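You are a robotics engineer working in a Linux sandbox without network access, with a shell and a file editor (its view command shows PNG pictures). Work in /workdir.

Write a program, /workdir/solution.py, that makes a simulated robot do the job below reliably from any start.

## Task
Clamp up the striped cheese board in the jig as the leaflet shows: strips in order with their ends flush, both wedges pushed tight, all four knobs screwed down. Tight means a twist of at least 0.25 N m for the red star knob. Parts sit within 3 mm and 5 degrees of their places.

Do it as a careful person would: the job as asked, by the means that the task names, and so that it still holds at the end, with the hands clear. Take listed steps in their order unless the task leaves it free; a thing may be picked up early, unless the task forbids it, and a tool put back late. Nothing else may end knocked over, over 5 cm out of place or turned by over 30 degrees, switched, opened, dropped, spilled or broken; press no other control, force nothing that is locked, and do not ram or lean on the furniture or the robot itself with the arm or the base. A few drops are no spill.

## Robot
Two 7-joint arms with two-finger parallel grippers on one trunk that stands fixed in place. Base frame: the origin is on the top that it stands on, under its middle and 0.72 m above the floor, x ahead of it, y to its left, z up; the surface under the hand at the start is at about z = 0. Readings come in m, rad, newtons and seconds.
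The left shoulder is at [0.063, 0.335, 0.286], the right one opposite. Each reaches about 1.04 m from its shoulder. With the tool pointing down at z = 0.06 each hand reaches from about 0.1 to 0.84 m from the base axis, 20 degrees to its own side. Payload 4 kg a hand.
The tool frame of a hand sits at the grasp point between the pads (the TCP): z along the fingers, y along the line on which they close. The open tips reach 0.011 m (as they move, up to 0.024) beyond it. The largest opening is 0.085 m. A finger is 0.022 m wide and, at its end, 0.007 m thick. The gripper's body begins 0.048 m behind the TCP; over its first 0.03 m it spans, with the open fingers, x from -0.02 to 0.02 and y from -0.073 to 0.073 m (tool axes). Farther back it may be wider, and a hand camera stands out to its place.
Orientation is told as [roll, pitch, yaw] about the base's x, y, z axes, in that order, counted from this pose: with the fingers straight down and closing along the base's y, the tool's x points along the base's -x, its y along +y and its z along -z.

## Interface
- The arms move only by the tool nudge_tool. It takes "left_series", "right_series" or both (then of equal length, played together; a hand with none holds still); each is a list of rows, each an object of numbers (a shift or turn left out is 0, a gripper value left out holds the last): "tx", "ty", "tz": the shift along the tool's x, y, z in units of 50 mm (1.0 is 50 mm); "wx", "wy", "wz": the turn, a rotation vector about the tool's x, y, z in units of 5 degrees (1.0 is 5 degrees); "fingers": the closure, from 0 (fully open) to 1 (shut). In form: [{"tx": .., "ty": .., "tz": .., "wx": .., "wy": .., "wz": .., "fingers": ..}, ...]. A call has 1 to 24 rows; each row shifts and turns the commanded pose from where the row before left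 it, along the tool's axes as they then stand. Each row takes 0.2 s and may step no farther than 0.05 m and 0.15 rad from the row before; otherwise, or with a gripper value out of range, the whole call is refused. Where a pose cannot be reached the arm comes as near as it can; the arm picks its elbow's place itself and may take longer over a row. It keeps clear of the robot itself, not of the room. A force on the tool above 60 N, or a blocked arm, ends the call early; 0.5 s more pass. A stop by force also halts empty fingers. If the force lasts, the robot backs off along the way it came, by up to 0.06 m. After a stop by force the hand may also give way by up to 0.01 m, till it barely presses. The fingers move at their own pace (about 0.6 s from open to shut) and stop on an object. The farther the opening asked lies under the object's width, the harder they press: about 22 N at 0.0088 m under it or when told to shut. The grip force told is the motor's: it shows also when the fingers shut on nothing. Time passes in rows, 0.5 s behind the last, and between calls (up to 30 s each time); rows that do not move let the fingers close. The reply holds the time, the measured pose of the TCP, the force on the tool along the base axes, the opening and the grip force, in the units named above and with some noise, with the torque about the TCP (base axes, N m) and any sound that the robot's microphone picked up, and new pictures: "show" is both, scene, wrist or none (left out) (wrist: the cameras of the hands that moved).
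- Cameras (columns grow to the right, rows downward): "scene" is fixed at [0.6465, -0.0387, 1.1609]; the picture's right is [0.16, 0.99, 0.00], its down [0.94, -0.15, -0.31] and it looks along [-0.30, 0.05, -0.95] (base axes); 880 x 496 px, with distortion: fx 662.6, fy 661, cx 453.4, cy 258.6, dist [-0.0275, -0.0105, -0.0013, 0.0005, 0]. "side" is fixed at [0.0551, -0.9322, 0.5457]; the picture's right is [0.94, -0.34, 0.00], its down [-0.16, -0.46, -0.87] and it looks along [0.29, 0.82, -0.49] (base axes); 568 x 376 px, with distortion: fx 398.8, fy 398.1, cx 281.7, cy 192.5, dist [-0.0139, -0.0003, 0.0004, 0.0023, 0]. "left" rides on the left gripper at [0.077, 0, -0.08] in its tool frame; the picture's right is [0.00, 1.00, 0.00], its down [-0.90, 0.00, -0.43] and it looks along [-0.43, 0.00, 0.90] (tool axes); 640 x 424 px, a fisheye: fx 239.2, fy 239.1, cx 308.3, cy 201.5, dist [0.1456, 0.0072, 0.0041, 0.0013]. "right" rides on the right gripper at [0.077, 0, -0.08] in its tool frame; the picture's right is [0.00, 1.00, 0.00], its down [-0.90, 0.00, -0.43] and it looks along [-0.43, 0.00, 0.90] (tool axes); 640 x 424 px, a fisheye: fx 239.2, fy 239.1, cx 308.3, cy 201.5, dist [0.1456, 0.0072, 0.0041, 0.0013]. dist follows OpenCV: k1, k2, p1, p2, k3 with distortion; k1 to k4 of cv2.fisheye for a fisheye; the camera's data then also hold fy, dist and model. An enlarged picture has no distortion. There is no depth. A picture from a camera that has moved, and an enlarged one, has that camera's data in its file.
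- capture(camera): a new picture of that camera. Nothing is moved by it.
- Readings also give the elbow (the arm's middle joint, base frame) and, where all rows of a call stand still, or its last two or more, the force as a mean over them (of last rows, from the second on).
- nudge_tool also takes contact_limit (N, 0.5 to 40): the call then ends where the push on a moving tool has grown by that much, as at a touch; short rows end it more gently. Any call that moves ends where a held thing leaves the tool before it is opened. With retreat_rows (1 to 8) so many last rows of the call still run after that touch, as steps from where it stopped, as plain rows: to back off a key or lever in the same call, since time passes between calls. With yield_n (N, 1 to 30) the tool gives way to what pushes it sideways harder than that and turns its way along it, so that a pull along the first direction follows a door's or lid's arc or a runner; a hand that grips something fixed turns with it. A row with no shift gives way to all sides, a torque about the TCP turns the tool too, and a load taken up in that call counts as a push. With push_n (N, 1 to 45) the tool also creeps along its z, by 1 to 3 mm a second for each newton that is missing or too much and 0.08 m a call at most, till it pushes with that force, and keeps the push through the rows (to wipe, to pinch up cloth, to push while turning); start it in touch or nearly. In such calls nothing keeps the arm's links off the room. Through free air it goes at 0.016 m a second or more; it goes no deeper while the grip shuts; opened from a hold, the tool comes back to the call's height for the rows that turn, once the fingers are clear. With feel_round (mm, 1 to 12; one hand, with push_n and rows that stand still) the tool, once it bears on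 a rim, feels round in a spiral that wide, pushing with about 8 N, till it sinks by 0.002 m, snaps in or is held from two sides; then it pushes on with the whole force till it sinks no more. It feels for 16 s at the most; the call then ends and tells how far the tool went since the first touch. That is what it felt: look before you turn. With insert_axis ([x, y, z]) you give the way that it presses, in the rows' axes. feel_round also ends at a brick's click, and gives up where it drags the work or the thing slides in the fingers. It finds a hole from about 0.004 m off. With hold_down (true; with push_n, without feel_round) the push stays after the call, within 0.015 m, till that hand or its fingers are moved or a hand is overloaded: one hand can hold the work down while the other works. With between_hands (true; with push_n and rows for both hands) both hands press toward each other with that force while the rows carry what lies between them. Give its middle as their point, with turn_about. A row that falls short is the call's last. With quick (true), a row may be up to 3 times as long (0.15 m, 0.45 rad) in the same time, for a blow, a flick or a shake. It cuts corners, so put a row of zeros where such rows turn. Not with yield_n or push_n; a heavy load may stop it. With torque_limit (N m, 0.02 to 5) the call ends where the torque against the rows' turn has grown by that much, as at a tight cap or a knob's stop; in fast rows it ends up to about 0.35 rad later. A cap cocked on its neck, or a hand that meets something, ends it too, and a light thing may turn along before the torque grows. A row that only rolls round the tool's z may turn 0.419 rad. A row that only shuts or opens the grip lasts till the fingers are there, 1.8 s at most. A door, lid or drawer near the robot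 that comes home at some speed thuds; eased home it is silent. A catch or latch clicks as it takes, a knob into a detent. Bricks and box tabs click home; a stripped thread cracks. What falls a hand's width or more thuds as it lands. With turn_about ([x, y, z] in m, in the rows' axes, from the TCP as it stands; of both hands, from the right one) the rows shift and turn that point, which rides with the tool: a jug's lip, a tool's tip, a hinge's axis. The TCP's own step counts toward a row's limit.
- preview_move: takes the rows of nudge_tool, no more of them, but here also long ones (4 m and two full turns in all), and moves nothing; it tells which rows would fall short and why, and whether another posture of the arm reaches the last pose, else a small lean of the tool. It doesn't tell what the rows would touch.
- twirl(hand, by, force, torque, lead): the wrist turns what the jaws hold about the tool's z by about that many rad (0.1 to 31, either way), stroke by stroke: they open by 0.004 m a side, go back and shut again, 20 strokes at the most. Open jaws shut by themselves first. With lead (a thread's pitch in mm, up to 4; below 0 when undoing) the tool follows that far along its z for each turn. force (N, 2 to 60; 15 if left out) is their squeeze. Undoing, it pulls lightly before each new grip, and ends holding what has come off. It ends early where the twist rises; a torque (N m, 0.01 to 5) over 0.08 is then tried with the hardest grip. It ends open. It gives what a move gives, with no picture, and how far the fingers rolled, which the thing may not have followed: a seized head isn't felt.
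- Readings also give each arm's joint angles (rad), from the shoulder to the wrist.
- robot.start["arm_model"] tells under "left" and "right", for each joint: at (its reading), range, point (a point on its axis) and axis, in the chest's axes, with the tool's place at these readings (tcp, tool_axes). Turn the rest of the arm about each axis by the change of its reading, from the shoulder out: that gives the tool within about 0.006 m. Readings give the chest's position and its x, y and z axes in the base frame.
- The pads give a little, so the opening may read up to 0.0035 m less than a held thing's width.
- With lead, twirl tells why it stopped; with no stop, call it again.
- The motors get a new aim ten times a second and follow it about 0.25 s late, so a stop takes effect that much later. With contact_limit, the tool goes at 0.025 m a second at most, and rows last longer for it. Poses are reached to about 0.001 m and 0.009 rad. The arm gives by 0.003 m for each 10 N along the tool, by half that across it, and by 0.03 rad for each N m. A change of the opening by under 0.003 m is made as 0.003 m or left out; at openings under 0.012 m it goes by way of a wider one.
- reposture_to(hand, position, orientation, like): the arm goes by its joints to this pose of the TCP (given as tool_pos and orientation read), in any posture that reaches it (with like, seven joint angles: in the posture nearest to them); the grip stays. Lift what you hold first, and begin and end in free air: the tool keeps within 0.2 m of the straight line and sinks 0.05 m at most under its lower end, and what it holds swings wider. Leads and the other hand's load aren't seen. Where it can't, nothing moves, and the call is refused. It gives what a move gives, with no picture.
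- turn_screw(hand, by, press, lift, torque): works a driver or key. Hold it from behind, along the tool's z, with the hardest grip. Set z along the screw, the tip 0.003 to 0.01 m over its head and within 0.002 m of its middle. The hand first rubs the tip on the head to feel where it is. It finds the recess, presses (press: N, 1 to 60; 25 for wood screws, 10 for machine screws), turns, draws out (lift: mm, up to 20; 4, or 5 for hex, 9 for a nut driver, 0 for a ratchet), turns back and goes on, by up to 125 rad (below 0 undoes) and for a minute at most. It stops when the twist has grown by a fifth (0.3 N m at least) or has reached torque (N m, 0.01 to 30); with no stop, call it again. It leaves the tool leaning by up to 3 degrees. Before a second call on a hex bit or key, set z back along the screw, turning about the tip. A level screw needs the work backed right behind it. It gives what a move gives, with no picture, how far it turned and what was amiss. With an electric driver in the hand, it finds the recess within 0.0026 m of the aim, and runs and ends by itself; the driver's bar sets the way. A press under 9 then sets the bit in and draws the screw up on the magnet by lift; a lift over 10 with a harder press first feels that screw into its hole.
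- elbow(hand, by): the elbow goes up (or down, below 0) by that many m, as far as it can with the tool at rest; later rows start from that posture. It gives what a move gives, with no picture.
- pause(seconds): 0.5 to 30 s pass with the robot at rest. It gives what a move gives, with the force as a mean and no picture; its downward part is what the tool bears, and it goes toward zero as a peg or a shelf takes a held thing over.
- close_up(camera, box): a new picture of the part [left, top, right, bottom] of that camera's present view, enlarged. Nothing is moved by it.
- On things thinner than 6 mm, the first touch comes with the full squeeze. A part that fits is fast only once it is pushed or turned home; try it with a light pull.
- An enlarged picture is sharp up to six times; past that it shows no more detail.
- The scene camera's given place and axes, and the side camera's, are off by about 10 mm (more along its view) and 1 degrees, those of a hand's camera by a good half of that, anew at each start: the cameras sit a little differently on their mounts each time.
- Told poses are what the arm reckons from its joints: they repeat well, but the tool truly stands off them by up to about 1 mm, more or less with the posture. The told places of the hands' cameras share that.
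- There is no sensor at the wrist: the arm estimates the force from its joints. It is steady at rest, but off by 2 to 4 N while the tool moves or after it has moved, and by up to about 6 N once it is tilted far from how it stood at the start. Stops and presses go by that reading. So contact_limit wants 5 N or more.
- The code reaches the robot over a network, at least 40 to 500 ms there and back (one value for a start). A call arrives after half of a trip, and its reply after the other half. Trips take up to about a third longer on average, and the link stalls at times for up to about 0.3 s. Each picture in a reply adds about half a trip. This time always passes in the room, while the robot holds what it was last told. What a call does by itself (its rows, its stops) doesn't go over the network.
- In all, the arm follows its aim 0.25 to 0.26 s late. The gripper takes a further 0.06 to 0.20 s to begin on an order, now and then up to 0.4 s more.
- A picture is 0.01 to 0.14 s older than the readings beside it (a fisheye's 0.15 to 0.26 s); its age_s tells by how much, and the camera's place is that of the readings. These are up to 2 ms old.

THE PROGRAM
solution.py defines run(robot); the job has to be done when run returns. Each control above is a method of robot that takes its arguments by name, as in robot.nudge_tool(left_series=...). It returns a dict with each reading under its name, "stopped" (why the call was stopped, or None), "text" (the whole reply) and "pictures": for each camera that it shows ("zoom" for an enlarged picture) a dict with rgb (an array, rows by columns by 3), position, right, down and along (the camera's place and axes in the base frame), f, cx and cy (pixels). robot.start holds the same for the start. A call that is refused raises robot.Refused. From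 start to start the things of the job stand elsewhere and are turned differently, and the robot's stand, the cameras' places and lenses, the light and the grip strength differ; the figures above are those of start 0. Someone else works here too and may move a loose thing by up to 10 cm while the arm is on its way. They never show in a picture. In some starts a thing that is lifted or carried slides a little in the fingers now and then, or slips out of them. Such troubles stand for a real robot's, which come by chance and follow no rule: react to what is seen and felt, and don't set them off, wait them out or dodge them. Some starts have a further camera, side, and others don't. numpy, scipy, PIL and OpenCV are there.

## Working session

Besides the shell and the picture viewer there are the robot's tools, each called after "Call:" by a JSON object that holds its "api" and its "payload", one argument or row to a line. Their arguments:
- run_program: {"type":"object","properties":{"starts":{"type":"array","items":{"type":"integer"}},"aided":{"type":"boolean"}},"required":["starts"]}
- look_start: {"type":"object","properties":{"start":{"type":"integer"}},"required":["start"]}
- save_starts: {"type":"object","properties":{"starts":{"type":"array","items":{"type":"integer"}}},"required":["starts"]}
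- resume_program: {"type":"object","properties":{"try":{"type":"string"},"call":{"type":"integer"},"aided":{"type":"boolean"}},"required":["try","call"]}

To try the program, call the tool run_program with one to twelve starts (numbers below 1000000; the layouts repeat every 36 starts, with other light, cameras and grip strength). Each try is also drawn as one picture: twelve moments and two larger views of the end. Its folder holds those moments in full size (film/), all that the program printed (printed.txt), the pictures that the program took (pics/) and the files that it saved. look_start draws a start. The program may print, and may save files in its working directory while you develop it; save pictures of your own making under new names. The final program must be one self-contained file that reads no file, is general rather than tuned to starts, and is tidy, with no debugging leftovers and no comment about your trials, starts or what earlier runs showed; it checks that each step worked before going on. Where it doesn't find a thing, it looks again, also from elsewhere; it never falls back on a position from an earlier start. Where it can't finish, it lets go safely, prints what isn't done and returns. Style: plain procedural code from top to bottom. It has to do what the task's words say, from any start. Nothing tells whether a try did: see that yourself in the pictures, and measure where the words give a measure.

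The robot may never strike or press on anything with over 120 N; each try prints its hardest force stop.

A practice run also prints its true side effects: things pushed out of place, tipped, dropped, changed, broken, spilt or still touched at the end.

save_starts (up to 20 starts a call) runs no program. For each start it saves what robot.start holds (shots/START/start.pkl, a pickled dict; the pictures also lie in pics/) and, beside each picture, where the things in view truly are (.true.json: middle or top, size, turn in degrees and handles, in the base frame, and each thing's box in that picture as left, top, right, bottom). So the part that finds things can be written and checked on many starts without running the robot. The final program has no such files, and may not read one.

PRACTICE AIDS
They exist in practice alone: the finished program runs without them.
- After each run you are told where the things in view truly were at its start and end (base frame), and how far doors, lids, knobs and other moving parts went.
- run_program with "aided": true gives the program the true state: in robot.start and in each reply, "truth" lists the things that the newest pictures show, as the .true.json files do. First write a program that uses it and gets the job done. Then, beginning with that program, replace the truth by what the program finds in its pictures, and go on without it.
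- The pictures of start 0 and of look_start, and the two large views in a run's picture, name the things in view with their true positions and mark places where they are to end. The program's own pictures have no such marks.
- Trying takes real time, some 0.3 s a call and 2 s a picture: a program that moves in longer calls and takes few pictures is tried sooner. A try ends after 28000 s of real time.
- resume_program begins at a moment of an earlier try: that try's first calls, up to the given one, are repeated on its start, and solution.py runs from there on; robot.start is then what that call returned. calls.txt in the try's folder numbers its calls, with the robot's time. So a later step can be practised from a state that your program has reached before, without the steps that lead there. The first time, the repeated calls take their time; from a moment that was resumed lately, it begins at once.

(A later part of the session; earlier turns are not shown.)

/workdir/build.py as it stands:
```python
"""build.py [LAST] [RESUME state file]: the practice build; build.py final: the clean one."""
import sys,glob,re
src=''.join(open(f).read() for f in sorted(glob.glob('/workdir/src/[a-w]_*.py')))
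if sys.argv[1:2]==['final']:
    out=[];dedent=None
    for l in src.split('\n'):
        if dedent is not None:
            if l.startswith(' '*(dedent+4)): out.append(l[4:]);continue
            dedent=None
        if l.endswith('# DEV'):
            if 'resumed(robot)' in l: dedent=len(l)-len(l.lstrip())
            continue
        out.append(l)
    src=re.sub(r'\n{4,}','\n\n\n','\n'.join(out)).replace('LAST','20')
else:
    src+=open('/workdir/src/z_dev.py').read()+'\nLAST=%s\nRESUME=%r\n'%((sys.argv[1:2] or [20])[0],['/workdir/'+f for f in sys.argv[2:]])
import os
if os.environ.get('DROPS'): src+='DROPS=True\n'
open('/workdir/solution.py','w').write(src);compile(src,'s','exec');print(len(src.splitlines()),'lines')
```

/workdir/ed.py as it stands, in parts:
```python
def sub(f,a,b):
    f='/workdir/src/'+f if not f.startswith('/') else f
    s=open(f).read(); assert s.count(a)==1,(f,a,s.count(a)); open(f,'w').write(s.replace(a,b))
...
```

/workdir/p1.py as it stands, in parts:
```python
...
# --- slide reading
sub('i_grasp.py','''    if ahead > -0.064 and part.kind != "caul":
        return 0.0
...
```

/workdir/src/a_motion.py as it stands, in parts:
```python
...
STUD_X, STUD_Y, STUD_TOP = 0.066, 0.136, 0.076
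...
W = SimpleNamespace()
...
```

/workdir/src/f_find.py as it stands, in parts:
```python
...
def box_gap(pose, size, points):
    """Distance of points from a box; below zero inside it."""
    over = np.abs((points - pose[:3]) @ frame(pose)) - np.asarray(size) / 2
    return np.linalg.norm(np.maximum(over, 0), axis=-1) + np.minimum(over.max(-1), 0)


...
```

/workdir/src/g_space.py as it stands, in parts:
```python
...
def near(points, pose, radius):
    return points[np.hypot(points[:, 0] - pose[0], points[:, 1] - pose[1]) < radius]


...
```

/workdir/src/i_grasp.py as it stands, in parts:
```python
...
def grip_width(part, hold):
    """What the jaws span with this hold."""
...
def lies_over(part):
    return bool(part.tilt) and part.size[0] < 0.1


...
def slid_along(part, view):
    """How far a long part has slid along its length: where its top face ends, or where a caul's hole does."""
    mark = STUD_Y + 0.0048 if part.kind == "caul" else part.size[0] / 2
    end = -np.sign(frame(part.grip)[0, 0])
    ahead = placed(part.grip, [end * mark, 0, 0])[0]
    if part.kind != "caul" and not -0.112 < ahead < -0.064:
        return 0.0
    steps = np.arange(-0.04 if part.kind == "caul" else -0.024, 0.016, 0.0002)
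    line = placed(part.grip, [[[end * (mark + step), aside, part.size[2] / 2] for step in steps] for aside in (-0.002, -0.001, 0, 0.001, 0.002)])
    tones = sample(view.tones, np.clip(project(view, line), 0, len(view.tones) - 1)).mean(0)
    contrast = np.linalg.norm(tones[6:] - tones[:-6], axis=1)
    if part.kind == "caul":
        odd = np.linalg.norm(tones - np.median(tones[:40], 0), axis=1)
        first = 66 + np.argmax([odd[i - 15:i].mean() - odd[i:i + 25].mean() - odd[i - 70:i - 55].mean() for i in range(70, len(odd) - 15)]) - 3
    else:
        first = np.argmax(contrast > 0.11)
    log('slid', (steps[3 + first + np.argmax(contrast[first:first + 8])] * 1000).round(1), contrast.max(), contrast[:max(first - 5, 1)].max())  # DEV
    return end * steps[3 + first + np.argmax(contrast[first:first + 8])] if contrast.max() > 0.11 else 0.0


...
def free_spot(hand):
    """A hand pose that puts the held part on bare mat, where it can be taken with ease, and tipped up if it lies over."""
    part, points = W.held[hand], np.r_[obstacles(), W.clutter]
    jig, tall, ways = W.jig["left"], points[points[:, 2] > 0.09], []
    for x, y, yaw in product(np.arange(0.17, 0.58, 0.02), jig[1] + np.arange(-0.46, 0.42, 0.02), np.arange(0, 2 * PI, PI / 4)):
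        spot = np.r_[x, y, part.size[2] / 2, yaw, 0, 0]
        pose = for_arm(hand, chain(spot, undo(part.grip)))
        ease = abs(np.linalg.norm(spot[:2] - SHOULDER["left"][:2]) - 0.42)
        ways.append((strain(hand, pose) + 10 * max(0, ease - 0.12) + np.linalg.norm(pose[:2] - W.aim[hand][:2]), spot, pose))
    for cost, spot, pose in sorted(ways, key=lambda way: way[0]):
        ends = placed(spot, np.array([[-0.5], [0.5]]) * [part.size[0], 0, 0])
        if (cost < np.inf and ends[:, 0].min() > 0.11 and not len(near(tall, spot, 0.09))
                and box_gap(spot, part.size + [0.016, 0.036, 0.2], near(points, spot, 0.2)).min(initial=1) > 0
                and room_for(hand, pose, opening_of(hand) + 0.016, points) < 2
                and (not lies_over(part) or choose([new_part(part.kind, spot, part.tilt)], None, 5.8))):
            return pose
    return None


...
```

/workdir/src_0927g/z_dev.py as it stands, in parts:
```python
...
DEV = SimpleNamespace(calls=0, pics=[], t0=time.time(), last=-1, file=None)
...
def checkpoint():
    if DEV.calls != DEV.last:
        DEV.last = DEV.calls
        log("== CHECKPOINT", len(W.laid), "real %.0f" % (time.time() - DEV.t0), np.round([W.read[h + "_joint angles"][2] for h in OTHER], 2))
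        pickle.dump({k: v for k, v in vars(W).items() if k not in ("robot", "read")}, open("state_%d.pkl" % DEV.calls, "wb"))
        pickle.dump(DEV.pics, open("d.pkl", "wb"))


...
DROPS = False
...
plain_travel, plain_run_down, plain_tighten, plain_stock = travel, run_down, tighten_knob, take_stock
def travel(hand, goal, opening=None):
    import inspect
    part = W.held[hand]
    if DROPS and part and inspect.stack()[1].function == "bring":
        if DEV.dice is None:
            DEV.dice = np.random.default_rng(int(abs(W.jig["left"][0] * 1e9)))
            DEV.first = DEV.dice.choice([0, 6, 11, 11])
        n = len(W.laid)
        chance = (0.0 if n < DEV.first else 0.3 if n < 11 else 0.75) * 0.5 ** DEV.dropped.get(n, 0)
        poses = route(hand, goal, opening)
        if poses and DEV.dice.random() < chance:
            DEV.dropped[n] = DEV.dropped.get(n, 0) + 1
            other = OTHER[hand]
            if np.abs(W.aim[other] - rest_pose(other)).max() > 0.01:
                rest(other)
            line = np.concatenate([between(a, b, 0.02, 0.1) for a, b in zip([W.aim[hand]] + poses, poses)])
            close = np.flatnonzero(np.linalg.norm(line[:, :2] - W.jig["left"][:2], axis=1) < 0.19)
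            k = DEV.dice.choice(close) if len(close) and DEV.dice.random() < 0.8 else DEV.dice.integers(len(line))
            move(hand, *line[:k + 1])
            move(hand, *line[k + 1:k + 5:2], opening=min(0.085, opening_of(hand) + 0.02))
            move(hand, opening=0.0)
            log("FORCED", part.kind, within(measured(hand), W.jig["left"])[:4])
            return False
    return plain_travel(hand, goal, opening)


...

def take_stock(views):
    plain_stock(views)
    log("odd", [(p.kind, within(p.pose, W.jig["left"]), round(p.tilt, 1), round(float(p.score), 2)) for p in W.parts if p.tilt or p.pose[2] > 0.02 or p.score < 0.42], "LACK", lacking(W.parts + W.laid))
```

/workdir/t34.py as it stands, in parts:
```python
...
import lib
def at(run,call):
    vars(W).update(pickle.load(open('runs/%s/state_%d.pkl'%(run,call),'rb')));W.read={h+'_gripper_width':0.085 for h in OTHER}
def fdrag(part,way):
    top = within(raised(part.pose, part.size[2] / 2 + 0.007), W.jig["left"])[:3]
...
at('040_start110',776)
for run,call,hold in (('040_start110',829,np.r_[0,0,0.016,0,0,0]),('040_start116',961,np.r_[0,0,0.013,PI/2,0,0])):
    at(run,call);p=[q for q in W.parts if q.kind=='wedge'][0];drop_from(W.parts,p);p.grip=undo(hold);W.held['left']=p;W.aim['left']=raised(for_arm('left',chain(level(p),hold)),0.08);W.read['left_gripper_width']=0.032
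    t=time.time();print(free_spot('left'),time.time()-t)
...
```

```bash
cd /workdir; ls runs/040_start110/ runs/040_start116/ | grep state_ | tr '\n' ' '; sed -i "/^at('040_start110',776)/d; s/('040_start110',829/('040_start110',793/; s/('040_start116',961/('040_start116',925/" t34.py; python - <<'E'
import glob,re
s=open('/workdir/t34.py').read()
s=s.replace("def at(run,call):\n","def at(run,call):\n    call=min((int(f.split('_')[-1][:-4]) for f in glob.glob('runs/%s/state_*'%run)),key=lambda n:abs(n-call))\n")
open('/workdir/t34.py','w').write(s)
E
python t34.py | tail -7
```

```text
state_1002.pkl state_1055.pkl state_1108.pkl state_113.pkl state_1161.pkl state_1214.pkl state_1267.pkl state_1320.pkl state_138.pkl state_163.pkl state_188.pkl state_214.pkl state_239.pkl state_266.pkl state_291.pkl state_318.pkl state_350.pkl state_360.pkl state_406.pkl state_415.pkl state_463.pkl state_514.pkl state_562.pkl state_610.pkl state_63.pkl state_651.pkl state_665.pkl state_723.pkl state_737.pkl state_790.pkl state_843.pkl state_88.pkl state_896.pkl state_949.pkl state_1025.pkl state_1076.pkl state_1127.pkl state_1178.pkl state_1229.pkl state_1280.pkl state_1331.pkl state_136.pkl state_1382.pkl state_163.pkl state_190.pkl state_215.pkl state_240.pkl state_267.pkl state_292.pkl state_317.pkl state_342.pkl state_348.pkl state_358.pkl state_433.pkl state_473.pkl state_485.pkl state_533.pkl state_587.pkl state_597.pkl state_63.pkl state_646.pkl state_698.pkl state_73.pkl state_746.pkl state_799.pkl state_855.pkl state_868.pkl state_910.pkl state_923.pkl state_974.pkl plan right wedge [ 0.428 -0.08   0.028  3.324  0.    -0.009] hold [-0.    -0.005  0.016  1.571 -0.45   0.   ] 0.061 cost 5.91 False
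drag [0.019 0.    0.   ] (np.float64(1.3760590513333628), 'right', array([ 0.065, -0.098,  0.07 ,  1.571, -0.   ,  0.   ]))
[ 0.413 -0.08   0.028  3.324  0.    -0.009] True 0.1880793571472168
plan left wedge [ 0.19  -0.001  0.011  0.     0.     0.   ] hold [-0.    -0.005  0.016  1.571 -0.45   0.   ] 0.066 cost 5.14 False
[ 0.19  -0.001  0.027 -6.283 -0.     0.   ] 1.9085071086883545
None 6.821548223495483
[array([ 0.525, -0.224,  0.135, -6.248, -0.15 ,  0.   ]), array([ 0.37 , -0.254,  0.135, -6.248, -0.15 ,  0.   ]), array([ 0.37 , -0.01 ,  0.135, -3.142, -0.15 ,  0.   ]), array([ 0.362, -0.01 ,  0.135, -3.142, -0.15 ,  0.   ]), array([ 0.362, -0.01 ,  0.097, -3.142, -0.15 ,  0.   ])] 0.06477928161621094
```

```bash
cd /workdir; python - <<'E'
from ed import *
sub('i_grasp.py','''box_gap(spot, part.size + [0.016, 0.036, 0.2], near(points, spot, 0.2)).min(initial=1) > 0''','''box_gap(spot, part.size + [0.016, 0.036, 0.2], near(points, spot, 0.2)).min(initial=1) > 0.04 * lies_over(part)''')
sub('/workdir/t34.py',"W.read['left_gripper_width']=0.032","W.read['left_gripper_width']=grip_width(p,hold)")
E
python t34.py | tail -5; python build.py 14 runs/040_start111/state_488.pkl
```

```text
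plan right wedge [0.17  0.039 0.011 3.142 0.    0.   ] hold [-0.    -0.005  0.016  1.571 -0.45   0.   ] 0.066 cost 5.17 False
[ 0.17   0.039  0.027 -3.142 -0.     0.   ] 1.5794212818145752
plan left wedge [ 0.17  -0.179  0.011  0.785  0.     0.   ] hold [-0.    -0.005  0.016  1.571 -0.45   0.   ] 0.066 cost 5.30 False
[ 0.17  -0.179  0.024 -3.927 -0.     0.   ] 3.0844168663024902
[array([ 0.525, -0.224,  0.135, -6.248, -0.15 ,  0.   ]), array([ 0.37 , -0.254,  0.135, -6.248, -0.15 ,  0.   ]), array([ 0.37 , -0.01 ,  0.135, -3.142, -0.15 ,  0.   ]), array([ 0.362, -0.01 ,  0.135, -3.142, -0.15 ,  0.   ]), array([ 0.362, -0.01 ,  0.097, -3.142, -0.15 ,  0.   ])] 0.0683443546295166
2166 lines
```

Call:
{"api": "resume_program", "payload": {
  "try": "040_start111",
  "call": 488,
  "aided": true
}}

```text
start 111: the program ran to its end; ended at 1111 s after 161 calls; force stops 0; side effects: none; picture: runs/041_start111/film.png
truly, at the start (base frame, m): walnut strip middle [0.318, 0.359, 0.016], turned -91.0 degrees; maple strip middle [0.322, -0.176, 0.016], turned -87.0 degrees; padauk strip middle [0.295, 0.286, 0.015], turned 94.0 degrees; maple strip middle [0.318, -0.412, 0.016], turned -91.0 degrees; walnut strip middle [0.316, 0.486, 0.01], turned -84.0 degrees; cherry strip middle [0.348, -0.225, 0.016], turned -88.0 degrees; walnut strip middle [0.32, 0.238, 0.016], turned -91.0 degrees; maple strip middle [0.23, 0.423, 0.013], turned -82.0 degrees; padauk strip middle [0.378, -0.331, 0.016], turned 91.0 degrees; maple strip middle [0.214, 0.113, 0.01], turned 5.0 degrees; walnut strip middle [0.333, -0.279, 0.016], turned -97.0 degrees; pressure bar middle [0.461, -0.481, 0.009], turned 163.0 degrees; yellow wedge middle [0.671, -0.262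, 0.016], turned 107.0 degrees; clamping caul middle [0.492, 0.072, 0.012], turned -94.0 degrees; yellow wedge middle [0.451, -0.176, 0.016], turned 95.0 degrees; clamping caul middle [0.535, -0.335, 0.012], turned -86.0 degrees
truly, at the end (base frame, m): walnut strip middle [0.348, -0.035, 0.028], turned -90.0 degrees; maple strip middle [0.348, 0.082, 0.028], turned -90.0 degrees; padauk strip middle [0.348, -0.006, 0.028], turned 90.0 degrees; maple strip middle [0.348, 0.008, 0.028], turned -90.0 degrees; walnut strip middle [0.348, 0.125, 0.028], turned -90.0 degrees; cherry strip middle [0.348, 0.045, 0.028], turned -90.0 degrees; walnut strip middle [0.348, 0.067, 0.028], turned -90.0 degrees; maple strip middle [0.348, -0.02, 0.028], turned -90.0 degrees; padauk strip middle [0.348, 0.096, 0.028], turned 90.0 degrees; maple strip middle [0.348, 0.11, 0.028], turned 90.0 degrees; walnut strip middle [0.348, 0.023, 0.028], turned -90.0 degrees; pressure bar middle [0.349, -0.051, 0.027], turned -90.0 degrees; yellow wedge middle [0.375, -0.068, 0.034], turned 85.0 degrees; clamping caul middle [0.492, 0.072, 0.012], turned -94.0 degrees; yellow wedge middle [0.322, -0.068, 0.034], turned -85.0 degrees; clamping caul middle [0.535, -0.335, 0.012], turned -86.0 degrees
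resumed /040_start111/state_488.pkl 2.4
Not done: caul 1, caul 2, knob 1, knob 2, knob 3, knob 4
time 1111 real 1227 6 surveys
```

```bash
cd /workdir; cat runs/041_start111/log.txt | grep -v -E "lies|space|->|jig in view" | cut -c1-170 | head -50
```

```text
488 784s == CHECKPOINT 13 real 763 [-0.05 -0.09]
488 784s SURVEY
526 835s stock 7 of 7 min 0.4251015791238838 [('wedge', array([ 0.414, -0.081,  0.028,  3.089,  0.   ,  0.004]))]
526 835s odd [('wedge', array([ 0.065, -0.103,  0.028,  3.088, -0.   ,  0.004]), 1.6, 0.5)] LACK []
526 835s plan right wedge [ 0.429 -0.081  0.028  3.089  0.     0.004] hold [-0.    -0.005  0.016  1.571 -0.45   0.   ] 0.061 cost 6.06 False
526 835s drag right [ 0.065 -0.103  0.07   1.571 -0.     0.   ] [0.019 0.    0.   ] 1.373297600645245
530 866s on top [  65.  -102.7   58.9 1570.1   -0.     1. ] [1.9, -1.5, 0.5]
531 869s dragged [  81.3 -101.7   59.2 1570.1   -0.     5. ] [-4.5, -2.2, 8.9]
532 870s == CHECKPOINT 13 real 879 [0.   0.23]
532 870s SURVEY
570 927s stock 7 of 7 min 0.4419402061285121 [('wedge', array([ 0.429, -0.084,  0.028,  3.09 ,  0.   , -0.009]))]
570 927s odd [('wedge', array([ 0.08 , -0.106,  0.028,  3.088, -0.   , -0.009]), 1.6, 0.54)] LACK []
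570 927s plan right wedge [ 0.429 -0.084  0.028  3.09   0.    -0.009] hold [-0.    -0.005  0.016  1.571 -0.45   0.   ] 0.061 cost 5.83 False
573 956s look wedge [-1.1  0.7 -1.2 -5.7  3.6 20.2] 1.5707963267948966 0.76
573 956s settled [ 0.076  0.839  1.151 -2.044 -3.649 -0.   ] [ 427.7  -82.5   28.5 3082.1    0.    11.2]
576 961s grip wedge 50.4 for 50.0 20.9 [ 0.321 -1.34   0.428 -3.668  2.     1.   ]
577 962s aside right [ 0.154 -0.138  0.022 -3.142  1.021 -0.   ]
584 979s == CHECKPOINT 13 real 1040 [-0.01 -1.49]
584 979s SURVEY
622 1040s stock 7 of 7 min 0.41520240356988614 []
622 1040s odd [('knob', array([ 0.204,  0.305,  0.011,  1.648, -0.   ,  0.009]), 0, 0.42)] LACK []
622 1040s plan left wedge [ 0.171 -0.138  0.016  1.55   0.    -0.019] hold [ 0.     0.     0.031  0.    -0.     0.   ] 0.0345 cost 0.70 True
625 1074s look wedge [  1.2  -0.1   1.6 -14.3  -1.2  20.1] 0 0.68
625 1074s settled [ 0.08   0.583 -1.62  -0.383  1.235  0.   ] [ 171.9 -137.8   16.  1535.5   -0.     0.7]
628 1078s grip wedge 18.4 for 18.5 20.6 [ 0.128  0.465 -0.321  0.509  0.     1.   ]
632 1086s in hand wedge [-1.6 -0.  -0.6 16.5 -8.1 -0.3] 0.52 [ -1.4  -0.   -0.8  15.4 -10.   -0.3] 0.53
634 1089s down [-0.158  0.146 -0.783 -0.268  3.904 -2.146] [0.6, 0.0, 2.4]
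636 1092s drive -0.0 [2.0, -1.3, 0.6]
642 1099s seen wedge [-25.9 -88.5  35.1  90.4   2.1   1. ] 1.45 True
642 1099s seen wedge [  26.2  -88.5   35.1 3052.6    2.2   -1.1] 1.44 True
642 1099s seen maple [ -0.6 -12.2  27.    0.2   0.1   1.1] 1.15 True
642 1099s seen padauk [ -0.4 -25.8  26.4  -0.3  -0.   -0.4] 1.28 True
642 1099s seen maple [ -0.2 -40.   27.    0.7   0.1   0.8] 1.21 True
642 1099s seen walnut [ -0.3 -55.1  26.4   0.6  -0.1   0.2] 1.23 True
642 1099s seen bar [  0.4 -70.9  26.1  -0.6   0.    0.3] 1.18 True
645 1102s seen walnut [ -0.  105.   26.5   0.6  -0.1   0. ] 1.19 True
645 1102s seen maple [-0.4 89.6 27.   0.9 -0.1  0.6] 1.18 True
645 1102s seen padauk [-0.3 76.  26.1  0.4  0.  -0.5] 1.32 True
645 1102s seen maple [-0.3 61.9 26.7  1.2 -0.   0.1] 1.20 True
645 1102s seen walnut [-0.4 46.8 26.1  2.4 -0.   0.2] 1.41 True
645 1102s seen cherry [-0.7 24.9 26.3  2.1 -0.2 -0. ] 1.39 True
645 1102s seen walnut [-0.5  2.8 26.   1.2 -0.  -0.3] 1.36 True
645 1102s == CHECKPOINT 14 real 1218 [-0.91 -0.09]
```

```bash
cd /workdir; python - <<'E'
from ed import *
sub('i_grasp.py','''    mark = STUD_Y + 0.0048 if part.kind == "caul" else part.size[0] / 2
''','''    holed = part.kind == "caul" and not part.tilt
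    mark = STUD_Y + 0.0048 if holed else part.size[0] / 2
''')
sub('i_grasp.py','''    if part.kind != "caul" and not -0.112''','''    if not holed and not -0.112''')
sub('i_grasp.py','''np.arange(-0.04 if part.kind == "caul" else -0.024''','''np.arange(-0.04 if holed else -0.024''')
sub('i_grasp.py','''    if part.kind == "caul":
        odd =''','''    if holed:
        odd =''')
sub('z_dev.py','''chance = (0.0 if n < DEV.first else 0.3 if n < 11 else 0.75) * 0.5 ** DEV.dropped.get(n, 0)''','''chance = (0.04 if n < 11 else 0.25 if n < 12 else 0.5 if n < 14 else 0.7 if n < 16 else 0.4) * 0.2 ** DEV.dropped.get(n, 0)''')
sub('z_dev.py','''def take_stock(views):
    plain_stock(views)
''','''def take_stock(views):
    plain_stock(views)
    DEV.idle = (getattr(DEV, "idle", [])[-7:] + [len(W.laid)])
    if DROPS and (W.misses > 4 or DEV.idle == [len(W.laid)] * 8):
        checkpoint()
        raise RuntimeError("stuck")
''')
E
cp -r src src_0928a; DROPS=1 python build.py 20
```

```text
2172 lines
```

Call:
{"api": "run_program", "payload": {
  "starts": [115,118,119,120,121,122,123,124,125,126,137,142],
  "aided": true
}}

```text
start 115: the program ran to its end; ended at 2208 s after 1057 calls; force stops 0; side effects: none; picture: runs/042_start115/film.png
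truly, at the start (base frame, m): walnut strip middle [0.338, 0.356, 0.016], turned -84.0 degrees; maple strip middle [0.323, -0.157, 0.016], turned -98.0 degrees; padauk strip middle [0.325, 0.306, 0.016], turned -90.0 degrees; maple strip middle [0.543, -0.223, 0.01], turned -88.0 degrees; walnut strip middle [0.247, 0.464, 0.014], turned -80.0 degrees; cherry strip middle [0.329, -0.237, 0.016], turned -95.0 degrees; walnut strip middle [0.325, 0.185, 0.007], turned 90.0 degrees; maple strip middle [0.351, 0.412, 0.016], turned -84.0 degrees; padauk strip middle [0.319, -0.333, 0.016], turned -101.0 degrees; maple strip middle [0.326, 0.259, 0.016], turned -92.0 degrees; walnut strip middle [0.333, -0.287, 0.016], turned -91.0 degrees; pressure bar middle [0.159, -0.417, 0.009], turned -77.0 degrees; yellow wedge middle [0.378, -0.473, 0.016], turned -110.0 degrees; clamping caul middle [0.495, 0.039, 0.012], turned -85.0 degrees; yellow wedge middle [0.507, -0.328, 0.016], turned 109.0 degrees; clamping caul middle [0.587, -0.411, 0.012], turned 85.0 degrees
truly, at the end (base frame, m): walnut strip middle [0.348, 0.125, 0.028], turned -90.0 degrees; maple strip middle [0.348, -0.02, 0.028], turned 90.0 degrees; padauk strip middle [0.348, 0.096, 0.028], turned -90.0 degrees; maple strip middle [0.348, 0.008, 0.028], turned 90.0 degrees; walnut strip middle [0.348, 0.023, 0.028], turned -90.0 degrees; cherry strip middle [0.348, 0.045, 0.028], turned -90.0 degrees; walnut strip middle [0.348, -0.035, 0.028], turned 90.0 degrees; maple strip middle [0.348, 0.082, 0.028], turned -90.0 degrees; padauk strip middle [0.348, -0.006, 0.028], turned -90.0 degrees; maple strip middle [0.348, 0.11, 0.028], turned -90.0 degrees; walnut strip middle [0.348, 0.067, 0.028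], turned -90.0 degrees; pressure bar middle [0.347, -0.051, 0.027], turned 92.0 degrees; yellow wedge middle [0.374, -0.068, 0.034], turned 84.0 degrees; clamping caul middle [0.282, 0.021, 0.049], turned 90.0 degrees; yellow wedge middle [0.322, -0.068, 0.034], turned -85.0 degrees; clamping caul middle [0.415, 0.019, 0.049], turned -90.0 degrees
The board is clamped up.
time 2208 real 3631 11 surveys

start 118: the program ran to its end; ended at 2241 s after 1180 calls; force stops 0; side effects: none; picture: runs/042_start118/film.png
truly, at the start (base frame, m): walnut strip middle [0.335, 0.427, 0.016], turned -81.0 degrees; maple strip middle [0.151, -0.093, 0.01], turned -116.0 degrees; padauk strip middle [0.349, 0.351, 0.016], turned -89.0 degrees; maple strip middle [0.325, -0.345, 0.016], turned -90.0 degrees; walnut strip middle [0.219, 0.54, 0.01], turned 93.0 degrees; cherry strip middle [0.336, -0.184, 0.016], turned -91.0 degrees; walnut strip middle [0.342, 0.234, 0.01], turned -90.0 degrees; maple strip middle [0.318, 0.474, 0.016], turned 88.0 degrees; padauk strip middle [0.327, -0.281, 0.016], turned -87.0 degrees; maple strip middle [0.326, 0.29, 0.016], turned -102.0 degrees; walnut strip middle [0.316, -0.242, 0.016], turned -86.0 degrees; pressure bar middle [0.377, -0.397, 0.015], turned 94.0 degrees; yellow wedge middle [0.461, -0.12, 0.016], turned 114.0 degrees; clamping caul middle [0.509, 0.068, 0.012], turned -92.0 degrees; yellow wedge middle [0.57, -0.296, 0.016], turned -78.0 degrees; clamping caul middle [0.494, -0.329, 0.012], turned 87.0 degrees
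truly, at the end (base frame, m): walnut strip middle [0.348, 0.175, 0.028], turned -90.0 degrees; maple strip middle [0.348, 0.132, 0.028], turned -90.0 degrees; padauk strip middle [0.348, 0.146, 0.028], turned -90.0 degrees; maple strip middle [0.348, 0.03, 0.028], turned -90.0 degrees; walnut strip middle [0.348, 0.073, 0.028], turned 90.0 degrees; cherry strip middle [0.348, 0.095, 0.028], turned -90.0 degrees; walnut strip middle [0.347, 0.015, 0.028], turned -90.0 degrees; maple strip middle [0.348, 0.16, 0.028], turned 90.0 degrees; padauk strip middle [0.348, 0.044, 0.028], turned -90.0 degrees; maple strip middle [0.348, 0.058, 0.028], turned -90.0 degrees; walnut strip middle [0.348, 0.117, 0.028], turned -90.0 degrees; pressure bar middle [0.347, -0.001, 0.027], turned 90.0 degrees; yellow wedge middle [0.322, -0.018, 0.034], turned -84.0 degrees; clamping caul middle [0.282, 0.07, 0.049], turned -90.0 degrees; yellow wedge middle [0.374, -0.018, 0.034], turned 85.0 degrees; clamping caul middle [0.414, 0.07, 0.049], turned -90.0 degrees
The board is clamped up.
time 2241 real 4038 14 surveys

start 119: the program ran to its end; ended at 1940 s after 1046 calls; force stops 1, the hardest at 60 N; side effects: none; picture: runs/042_start119/film.png
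truly, at the start (base frame, m): walnut strip middle [0.351, 0.368, 0.016], turned -89.0 degrees; maple strip middle [0.32, -0.166, 0.016], turned -85.0 degrees; padauk strip middle [0.32, 0.314, 0.016], turned -92.0 degrees; maple strip middle [0.422, -0.493, 0.01], turned 60.0 degrees; walnut strip middle [0.341, 0.488, 0.007], turned 93.0 degrees; cherry strip middle [0.326, -0.236, 0.016], turned -86.0 degrees; walnut strip middle [0.345, 0.216, 0.016], turned -99.0 degrees; maple strip middle [0.337, 0.405, 0.016], turned -91.0 degrees; padauk strip middle [0.255, -0.342, 0.014], turned -93.0 degrees; maple strip middle [0.331, 0.269, 0.016], turned -85.0 degrees; walnut strip middle [0.34, -0.295, 0.016], turned -92.0 degrees; pressure bar middle [0.41, -0.403, 0.014], turned -100.0 degrees; yellow wedge middle [0.594, -0.25, 0.016], turned 2.0 degrees; clamping caul middle [0.494, 0.051, 0.012], turned 90.0 degrees; yellow wedge middle [0.425, -0.334, 0.016], turned -84.0 degrees; clamping caul middle [0.537, -0.33, 0.012], turned -89.0 degrees
truly, at the end (base frame, m): walnut strip middle [0.348, 0.023, 0.028], turned -90.0 degrees; maple strip middle [0.348, 0.082, 0.028], turned -90.0 degrees; padauk strip middle [0.348, 0.096, 0.028], turned -90.0 degrees; maple strip middle [0.348, -0.02, 0.028], turned 90.0 degrees; walnut strip middle [0.348, -0.035, 0.028], turned -90.0 degrees; cherry strip middle [0.348, 0.045, 0.028], turned -90.0 degrees; walnut strip middle [0.348, 0.125, 0.028], turned -90.0 degrees; maple strip middle [0.348, 0.008, 0.028], turned -90.0 degrees; padauk strip middle [0.348, -0.006, 0.028], turned -90.0 degrees; maple strip middle [0.348, 0.11, 0.028], turned -90.0 degrees; walnut strip middle [0.348, 0.067, 0.028], turned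 -90.0 degrees; pressure bar middle [0.348, -0.051, 0.027], turned -90.0 degrees; yellow wedge middle [0.322, -0.068, 0.034], turned -84.0 degrees; clamping caul middle [0.282, 0.02, 0.049], turned 90.0 degrees; yellow wedge middle [0.375, -0.069, 0.034], turned -95.0 degrees; clamping caul middle [0.414, 0.02, 0.049], turned 90.0 degrees
The board is clamped up.
time 1940 real 3307 10 surveys

start 120: the program ran to its end; ended at 2324 s after 1200 calls; force stops 0; side effects: none; picture: runs/042_start120/film.png
truly, at the start (base frame, m): walnut strip middle [0.232, 0.717, 0.013], turned -109.0 degrees; maple strip middle [0.16, 0.043, 0.01], turned 90.0 degrees; padauk strip middle [0.484, 0.7, 0.01], turned -172.0 degrees; maple strip middle [0.654, 0.053, 0.01], turned -136.0 degrees; walnut strip middle [0.318, 0.861, 0.016], turned -95.0 degrees; cherry strip middle [0.331, 0.16, 0.016], turned -88.0 degrees; walnut strip middle [0.223, 0.612, 0.013], turned -89.0 degrees; maple strip middle [0.323, 0.796, 0.016], turned -89.0 degrees; padauk strip middle [0.47, 0.06, 0.01], turned 12.0 degrees; maple strip middle [0.318, 0.655, 0.016], turned -88.0 degrees; walnut strip middle [0.384, -0.047, 0.016], turned -9.0 degrees; pressure bar middle [0.192, -0.081, 0.009], turned 14.0 degrees; yellow wedge middle [0.676, 0.152, 0.016], turned -71.0 degrees; clamping caul middle [0.492, 0.451, 0.012], turned -94.0 degrees; yellow wedge middle [0.462, 0.189, 0.016], turned -114.0 degrees; clamping caul middle [0.524, 0.033, 0.012], turned -91.0 degrees
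truly, at the end (base frame, m): walnut strip middle [0.348, 0.365, 0.028], turned -90.0 degrees; maple strip middle [0.348, 0.51, 0.028], turned 90.0 degrees; padauk strip middle [0.348, 0.394, 0.028], turned -90.0 degrees; maple strip middle [0.348, 0.38, 0.028], turned -90.0 degrees; walnut strip middle [0.348, 0.525, 0.028], turned -90.0 degrees; cherry strip middle [0.347, 0.445, 0.028], turned -90.0 degrees; walnut strip middle [0.347, 0.467, 0.028], turned -90.0 degrees; maple strip middle [0.348, 0.482, 0.028], turned 90.0 degrees; padauk strip middle [0.347, 0.496, 0.028], turned 90.0 degrees; maple strip middle [0.347, 0.408, 0.028], turned -90.0 degrees; walnut strip middle [0.347, 0.423, 0.028], turned 90.0 degrees; pressure bar middle [0.349, 0.349, 0.027], turned 92.0 degrees; yellow wedge middle [0.376, 0.331, 0.034], turned 83.0 degrees; clamping caul middle [0.415, 0.42, 0.049], turned -90.0 degrees; yellow wedge middle [0.322, 0.332, 0.034], turned -85.0 degrees; clamping caul middle [0.283, 0.42, 0.049], turned 90.0 degrees
The board is clamped up.
time 2324 real 3830 13 surveys

start 121: the program ran to its end; ended at 2994 s after 1418 calls; force stops 0; side effects: none; picture: runs/042_start121/film.png
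truly, at the start (base frame, m): walnut strip middle [0.319, 0.404, 0.016], turned -93.0 degrees; maple strip middle [0.299, -0.117, 0.015], turned -75.0 degrees; padauk strip middle [0.315, 0.509, 0.016], turned -94.0 degrees; maple strip middle [0.385, -0.476, 0.01], turned -93.0 degrees; walnut strip middle [0.519, 0.44, 0.01], turned -92.0 degrees; cherry strip middle [0.34, -0.188, 0.016], turned -94.0 degrees; walnut strip middle [0.35, 0.265, 0.016], turned 75.0 degrees; maple strip middle [0.316, 0.455, 0.016], turned -89.0 degrees; padauk strip middle [0.315, -0.275, 0.016], turned 89.0 degrees; maple strip middle [0.331, 0.356, 0.016], turned -98.0 degrees; walnut strip middle [0.333, -0.237, 0.016], turned -91.0 degrees; pressure bar middle [0.35, -0.37, 0.015], turned -92.0 degrees; yellow wedge middle [0.47, -0.314, 0.016], turned -141.0 degrees; clamping caul middle [0.462, -0.062, 0.012], turned 88.0 degrees; yellow wedge middle [0.346, -0.319, 0.016], turned 61.0 degrees; clamping caul middle [0.542, -0.313, 0.012], turned -93.0 degrees
truly, at the end (base frame, m): walnut strip middle [0.348, 0.175, 0.028], turned -90.0 degrees; maple strip middle [0.348, 0.058, 0.028], turned -90.0 degrees; padauk strip middle [0.348, 0.146, 0.028], turned -90.0 degrees; maple strip middle [0.348, 0.132, 0.028], turned -90.0 degrees; walnut strip middle [0.348, 0.117, 0.028], turned -90.0 degrees; cherry strip middle [0.348, 0.095, 0.028], turned -90.0 degrees; walnut strip middle [0.348, 0.073, 0.028], turned 90.0 degrees; maple strip middle [0.348, 0.03, 0.028], turned 90.0 degrees; padauk strip middle [0.348, 0.044, 0.028], turned -90.0 degrees; maple strip middle [0.348, 0.16, 0.028], turned -90.0 degrees; walnut strip middle [0.348, 0.015, 0.028], turned -90.0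 degrees; pressure bar middle [0.349, -0.001, 0.027], turned -90.0 degrees; yellow wedge middle [0.322, -0.018, 0.034], turned -84.0 degrees; clamping caul middle [0.282, 0.07, 0.049], turned -90.0 degrees; yellow wedge middle [0.374, -0.018, 0.034], turned 85.0 degrees; clamping caul middle [0.414, 0.07, 0.049], turned -90.0 degrees
The board is clamped up.
time 2994 real 4623 18 surveys

start 122: the program ran to its end; ended at 1838 s after 1046 calls; force stops 0; side effects: none; picture: runs/042_start122/film.png
truly, at the start (base frame, m): walnut strip middle [0.334, 0.412, 0.016], turned -88.0 degrees; maple strip middle [0.344, -0.117, 0.016], turned -92.0 degrees; padauk strip middle [0.326, 0.543, 0.01], turned -82.0 degrees; maple strip middle [0.248, -0.353, 0.014], turned -91.0 degrees; walnut strip middle [0.322, 0.465, 0.016], turned -96.0 degrees; cherry strip middle [0.343, -0.183, 0.016], turned -93.0 degrees; walnut strip middle [0.337, 0.27, 0.016], turned -94.0 degrees; maple strip middle [0.255, 0.365, 0.014], turned -91.0 degrees; padauk strip middle [0.301, -0.275, 0.016], turned 85.0 degrees; maple strip middle [0.331, 0.318, 0.016], turned -89.0 degrees; walnut strip middle [0.233, -0.234, 0.013], turned -90.0 degrees; pressure bar middle [0.409, -0.444, 0.009], turned 128.0 degrees; yellow wedge middle [0.474, -0.249, 0.016], turned 162.0 degrees; clamping caul middle [0.484, 0.094, 0.012], turned -85.0 degrees; yellow wedge middle [0.636, -0.231, 0.016], turned 11.0 degrees; clamping caul middle [0.537, -0.28, 0.012], turned -89.0 degrees
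truly, at the end (base frame, m): walnut strip middle [0.348, 0.175, 0.028], turned -90.0 degrees; maple strip middle [0.348, 0.16, 0.028], turned -90.0 degrees; padauk strip middle [0.348, 0.146, 0.028], turned -90.0 degrees; maple strip middle [0.348, 0.059, 0.028], turned -90.0 degrees; walnut strip middle [0.348, 0.074, 0.028], turned -90.0 degrees; cherry strip middle [0.348, 0.095, 0.028], turned -90.0 degrees; walnut strip middle [0.348, 0.117, 0.028], turned -90.0 degrees; maple strip middle [0.347, 0.031, 0.028], turned -90.0 degrees; padauk strip middle [0.347, 0.045, 0.028], turned 90.0 degrees; maple strip middle [0.348, 0.132, 0.028], turned 90.0 degrees; walnut strip middle [0.347, 0.016, 0.028], turned -90.0 degrees; pressure bar middle [0.348, 0.0, 0.027], turned -90.0 degrees; yellow wedge middle [0.319, -0.018, 0.034], turned -87.0 degrees; clamping caul middle [0.282, 0.07, 0.049], turned -90.0 degrees; yellow wedge middle [0.374, -0.018, 0.044], turned -95.0 degrees; clamping caul middle [0.415, 0.07, 0.049], turned 90.0 degrees
The board is clamped up.
time 1838 real 3170 9 surveys

start 123: the program ran to its end; ended at 3528 s after 1775 calls; force stops 0; side effects: none; picture: runs/042_start123/film.png
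truly, at the start (base frame, m): walnut strip middle [0.335, 0.349, 0.016], turned -94.0 degrees; maple strip middle [0.139, -0.108, 0.01], turned -108.0 degrees; padauk strip middle [0.245, 0.311, 0.014], turned -91.0 degrees; maple strip middle [0.37, -0.374, 0.016], turned 97.0 degrees; walnut strip middle [0.391, 0.439, 0.016], turned -84.0 degrees; cherry strip middle [0.346, -0.238, 0.016], turned -90.0 degrees; walnut strip middle [0.335, 0.202, 0.016], turned -96.0 degrees; maple strip middle [0.441, 0.388, 0.013], turned -89.0 degrees; padauk strip middle [0.325, -0.328, 0.016], turned -91.0 degrees; maple strip middle [0.336, 0.255, 0.016], turned -91.0 degrees; walnut strip middle [0.336, -0.295, 0.016], turned -91.0 degrees; pressure bar middle [0.188, -0.425, 0.009], turned 66.0 degrees; yellow wedge middle [0.456, -0.171, 0.016], turned 94.0 degrees; clamping caul middle [0.506, 0.009, 0.012], turned -91.0 degrees; yellow wedge middle [0.647, -0.233, 0.016], turned -98.0 degrees; clamping caul middle [0.541, -0.331, 0.012], turned -91.0 degrees
truly, at the end (base frame, m): walnut strip middle [0.348, 0.125, 0.028], turned -90.0 degrees; maple strip middle [0.347, -0.02, 0.028], turned 90.0 degrees; padauk strip middle [0.348, 0.096, 0.028], turned -90.0 degrees; maple strip middle [0.348, 0.082, 0.028], turned 90.0 degrees; walnut strip middle [0.348, 0.067, 0.028], turned -90.0 degrees; cherry strip middle [0.347, 0.045, 0.028], turned -90.0 degrees; walnut strip middle [0.347, 0.023, 0.028], turned -90.0 degrees; maple strip middle [0.347, 0.008, 0.028], turned -90.0 degrees; padauk strip middle [0.347, -0.006, 0.028], turned -90.0 degrees; maple strip middle [0.348, 0.11, 0.028], turned -90.0 degrees; walnut strip middle [0.347, -0.035, 0.028],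 turned -90.0 degrees; pressure bar middle [0.347, -0.051, 0.027], turned -90.0 degrees; yellow wedge middle [0.318, -0.068, 0.034], turned 95.0 degrees; clamping caul middle [0.281, 0.02, 0.049], turned -90.0 degrees; yellow wedge middle [0.37, -0.068, 0.034], turned -95.0 degrees; clamping caul middle [0.414, 0.021, 0.049], turned -90.0 degrees
Stopped: stuck
Not done: knob 4
time 3528 real 5407 26 surveys

start 124: the program ran to its end; ended at 1628 s after 877 calls; force stops 0; side effects: gb knob2 on the floor; picture: runs/042_start124/film.png
truly, at the start (base frame, m): walnut strip middle [0.33, 0.404, 0.016], turned -91.0 degrees; maple strip middle [0.332, -0.115, 0.016], turned -93.0 degrees; padauk strip middle [0.334, 0.365, 0.016], turned -90.0 degrees; maple strip middle [0.322, -0.308, 0.016], turned 63.0 degrees; walnut strip middle [0.338, 0.543, 0.007], turned 92.0 degrees; cherry strip middle [0.332, -0.183, 0.016], turned -88.0 degrees; walnut strip middle [0.243, 0.25, 0.014], turned -75.0 degrees; maple strip middle [0.283, 0.446, 0.016], turned 81.0 degrees; padauk strip middle [0.255, -0.471, 0.01], turned 84.0 degrees; maple strip middle [0.316, 0.324, 0.016], turned -87.0 degrees; walnut strip middle [0.333, -0.237, 0.016], turned -91.0 degrees; pressure bar middle [0.333, -0.387, 0.015], turned -87.0 degrees; yellow wedge middle [0.472, -0.146, 0.016], turned -94.0 degrees; clamping caul middle [0.5, 0.071, 0.012], turned -95.0 degrees; yellow wedge middle [0.611, -0.231, 0.016], turned -58.0 degrees; clamping caul middle [0.537, -0.288, 0.012], turned -86.0 degrees
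truly, at the end (base frame, m): walnut strip middle [0.348, 0.073, 0.028], turned -90.0 degrees; maple strip middle [0.348, 0.058, 0.028], turned -90.0 degrees; padauk strip middle [0.348, 0.146, 0.028], turned -90.0 degrees; maple strip middle [0.348, 0.16, 0.028], turned 90.0 degrees; walnut strip middle [0.348, 0.015, 0.028], turned 90.0 degrees; cherry strip middle [0.348, 0.095, 0.028], turned -90.0 degrees; walnut strip middle [0.348, 0.117, 0.028], turned -90.0 degrees; maple strip middle [0.348, 0.03, 0.028], turned 90.0 degrees; padauk strip middle [0.348, 0.044, 0.028], turned 90.0 degrees; maple strip middle [0.348, 0.132, 0.028], turned -90.0 degrees; walnut strip middle [0.348, 0.175, 0.028], turned -90.0 degrees; pressure bar middle [0.348, -0.001, 0.027], turned -90.0 degrees; yellow wedge middle [0.322, -0.018, 0.034], turned -84.0 degrees; clamping caul middle [0.283, 0.071, 0.049], turned -90.0 degrees; yellow wedge middle [0.374, -0.018, 0.034], turned 85.0 degrees; clamping caul middle [0.414, 0.07, 0.049], turned 90.0 degrees
Stopped: stuck
Not done: knob 4
time 1628 real 2827 9 surveys

start 125: the program ran to its end; ended at 1318 s after 681 calls; force stops 0; side effects: none; picture: runs/042_start125/film.png
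truly, at the start (base frame, m): walnut strip middle [0.33, 0.354, 0.016], turned -91.0 degrees; maple strip middle [0.144, -0.104, 0.01], turned 87.0 degrees; padauk strip middle [0.248, 0.309, 0.014], turned -80.0 degrees; maple strip middle [0.171, -0.401, 0.01], turned 86.0 degrees; walnut strip middle [0.406, 0.491, 0.007], turned 96.0 degrees; cherry strip middle [0.332, -0.219, 0.016], turned -93.0 degrees; walnut strip middle [0.333, 0.213, 0.016], turned -85.0 degrees; maple strip middle [0.564, 0.332, 0.01], turned -177.0 degrees; padauk strip middle [0.272, -0.356, 0.015], turned 84.0 degrees; maple strip middle [0.314, 0.257, 0.016], turned -88.0 degrees; walnut strip middle [0.347, -0.282, 0.016], turned -84.0 degrees; pressure bar middle [0.303, -0.484, 0.012], turned -123.0 degrees; yellow wedge middle [0.465, -0.352, 0.016], turned 6.0 degrees; clamping caul middle [0.499, 0.025, 0.012], turned -91.0 degrees; yellow wedge middle [0.469, -0.229, 0.016], turned -158.0 degrees; clamping caul middle [0.549, -0.374, 0.012], turned -79.0 degrees
truly, at the end (base frame, m): walnut strip middle [0.348, 0.067, 0.028], turned -90.0 degrees; maple strip middle [0.348, 0.082, 0.028], turned 90.0 degrees; padauk strip middle [0.348, 0.096, 0.028], turned -90.0 degrees; maple strip middle [0.348, 0.008, 0.028], turned 90.0 degrees; walnut strip middle [0.406, 0.491, 0.007], turned 96.0 degrees; cherry strip middle [0.348, 0.045, 0.028], turned -90.0 degrees; walnut strip middle [0.348, 0.125, 0.028], turned -90.0 degrees; maple strip middle [0.402, 0.136, 0.047], turned 114.0 degrees; padauk strip middle [0.348, -0.006, 0.028], turned 90.0 degrees; maple strip middle [0.348, 0.11, 0.028], turned -90.0 degrees; walnut strip middle [0.348, 0.023, 0.028], turned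 -90.0 degrees; pressure bar middle [0.303, -0.484, 0.012], turned -123.0 degrees; yellow wedge middle [0.465, -0.352, 0.016], turned 6.0 degrees; clamping caul middle [0.499, 0.025, 0.012], turned -91.0 degrees; yellow wedge middle [0.469, -0.229, 0.016], turned -158.0 degrees; clamping caul middle [0.549, -0.374, 0.012], turned -79.0 degrees
Stopped: stuck
Not done: maple strip 10, walnut strip 11, pressure bar, wedge 1, wedge 2, caul 1, caul 2, knob 1, knob 2, knob 3, knob 4
time 1318 real 2470 10 surveys

start 126: the program ran to its end; ended at 1864 s after 1007 calls; force stops 0; side effects: none; picture: runs/042_start126/film.png
truly, at the start (base frame, m): walnut strip middle [0.314, 0.376, 0.016], turned -91.0 degrees; maple strip middle [0.256, -0.498, 0.01], turned 106.0 degrees; padauk strip middle [0.444, 0.312, 0.013], turned -95.0 degrees; maple strip middle [0.349, -0.17, 0.016], turned -96.0 degrees; walnut strip middle [0.317, 0.467, 0.016], turned -93.0 degrees; cherry strip middle [0.275, -0.265, 0.016], turned 106.0 degrees; walnut strip middle [0.329, 0.218, 0.016], turned -87.0 degrees; maple strip middle [0.408, 0.418, 0.014], turned 87.0 degrees; padauk strip middle [0.329, -0.348, 0.016], turned -89.0 degrees; maple strip middle [0.337, 0.267, 0.016], turned -90.0 degrees; walnut strip middle [0.171, 0.009, 0.01], turned -5.0 degrees; pressure bar middle [0.331, -0.397, 0.015], turned -84.0 degrees; yellow wedge middle [0.507, -0.242, 0.016], turned 60.0 degrees; clamping caul middle [0.499, 0.017, 0.012], turned -89.0 degrees; yellow wedge middle [0.466, -0.476, 0.016], turned -104.0 degrees; clamping caul middle [0.583, -0.362, 0.012], turned -165.0 degrees
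truly, at the end (base frame, m): walnut strip middle [0.348, -0.035, 0.028], turned -90.0 degrees; maple strip middle [0.348, -0.02, 0.028], turned -90.0 degrees; padauk strip middle [0.348, -0.006, 0.028], turned -90.0 degrees; maple strip middle [0.348, 0.082, 0.028], turned -90.0 degrees; walnut strip middle [0.347, 0.023, 0.028], turned -90.0 degrees; cherry strip middle [0.348, 0.045, 0.028], turned -90.0 degrees; walnut strip middle [0.348, 0.125, 0.028], turned -90.0 degrees; maple strip middle [0.348, 0.008, 0.028], turned 90.0 degrees; padauk strip middle [0.348, 0.096, 0.028], turned -90.0 degrees; maple strip middle [0.348, 0.11, 0.028], turned -90.0 degrees; walnut strip middle [0.348, 0.067, 0.028], turned -90.0 degrees; pressure bar middle [0.349, -0.051, 0.027], turned -90.0 degrees; yellow wedge middle [0.323, -0.068, 0.034], turned -85.0 degrees; clamping caul middle [0.282, 0.02, 0.049], turned 90.0 degrees; yellow wedge middle [0.374, -0.068, 0.034], turned 85.0 degrees; clamping caul middle [0.414, 0.02, 0.049], turned -90.0 degrees
Stopped: stuck
Not done: knob 4
time 1864 real 3319 11 surveys

start 137: the program ran to its end; ended at 1388 s after 750 calls; force stops 0; side effects: none; picture: runs/042_start137/film.png
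truly, at the start (base frame, m): walnut strip middle [0.332, 0.856, 0.016], turned -91.0 degrees; maple strip middle [0.252, 0.34, 0.014], turned -103.0 degrees; padauk strip middle [0.335, 0.818, 0.016], turned -91.0 degrees; maple strip middle [0.155, 0.16, 0.01], turned -111.0 degrees; walnut strip middle [0.316, 0.96, 0.016], turned -78.0 degrees; cherry strip middle [0.34, 0.266, 0.016], turned -86.0 degrees; walnut strip middle [0.32, 0.702, 0.016], turned -89.0 degrees; maple strip middle [0.253, 0.907, 0.014], turned -94.0 degrees; padauk strip middle [0.34, 0.15, 0.016], turned -81.0 degrees; maple strip middle [0.324, 0.759, 0.016], turned -84.0 degrees; walnut strip middle [0.338, 0.205, 0.016], turned -92.0 degrees; pressure bar middle [0.298, -0.007, 0.009], turned -110.0 degrees; yellow wedge middle [0.407, -0.037, 0.016], turned 10.0 degrees; clamping caul middle [0.484, 0.52, 0.012], turned -88.0 degrees; yellow wedge middle [0.632, 0.239, 0.016], turned -74.0 degrees; clamping caul middle [0.571, 0.096, 0.012], turned -141.0 degrees
truly, at the end (base frame, m): 
Stopped: the next step does not succeed
Not done: wedge 2, caul 1, caul 2, knob 1, knob 2, knob 3, knob 4
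time 1388 real 2460 8 surveys

start 142: the program ran to its end; ended at 2384 s after 1229 calls; force stops 0; side effects: none; picture: runs/042_start142/film.png
truly, at the start (base frame, m): walnut strip middle [0.151, 0.961, 0.01], turned 106.0 degrees; maple strip middle [0.309, 0.303, 0.016], turned -61.0 degrees; padauk strip middle [0.323, 0.813, 0.016], turned -93.0 degrees; maple strip middle [0.336, 0.148, 0.016], turned -73.0 degrees; walnut strip middle [0.345, 0.955, 0.016], turned -85.0 degrees; cherry strip middle [0.453, 0.107, 0.01], turned 3.0 degrees; walnut strip middle [0.328, 0.707, 0.016], turned -82.0 degrees; maple strip middle [0.345, 0.885, 0.016], turned -95.0 degrees; padauk strip middle [0.161, 0.074, 0.01], turned -102.0 degrees; maple strip middle [0.386, 0.753, 0.016], turned -90.0 degrees; walnut strip middle [0.314, 0.233, 0.016], turned -89.0 degrees; pressure bar middle [0.356, -0.024, 0.009], turned -109.0 degrees; yellow wedge middle [0.647, 0.24, 0.016], turned 137.0 degrees; clamping caul middle [0.5, 0.498, 0.012], turned -83.0 degrees; yellow wedge middle [0.445, 0.235, 0.016], turned 29.0 degrees; clamping caul middle [0.54, 0.145, 0.012], turned -97.0 degrees
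truly, at the end (base frame, m): walnut strip middle [0.347, 0.523, 0.028], turned -90.0 degrees; maple strip middle [0.348, 0.508, 0.028], turned -90.0 degrees; padauk strip middle [0.347, 0.494, 0.028], turned -90.0 degrees; maple strip middle [0.348, 0.61, 0.028], turned 90.0 degrees; walnut strip middle [0.348, 0.465, 0.028], turned 90.0 degrees; cherry strip middle [0.348, 0.545, 0.028], turned 90.0 degrees; walnut strip middle [0.348, 0.625, 0.028], turned 90.0 degrees; maple strip middle [0.347, 0.48, 0.028], turned -90.0 degrees; padauk strip middle [0.347, 0.596, 0.028], turned -90.0 degrees; maple strip middle [0.347, 0.582, 0.028], turned 90.0 degrees; walnut strip middle [0.348, 0.567, 0.028], turned -90.0 degrees; pressure bar middle [0.348, 0.449, 0.027], turned -90.0 degrees; yellow wedge middle [0.374, 0.431, 0.034], turned 84.0 degrees; clamping caul middle [0.414, 0.521, 0.049], turned 90.0 degrees; yellow wedge middle [0.322, 0.432, 0.034], turned -85.0 degrees; clamping caul middle [0.282, 0.52, 0.049], turned 90.0 degrees
The board is clamped up.
time 2384 real 3863 14 surveys
```

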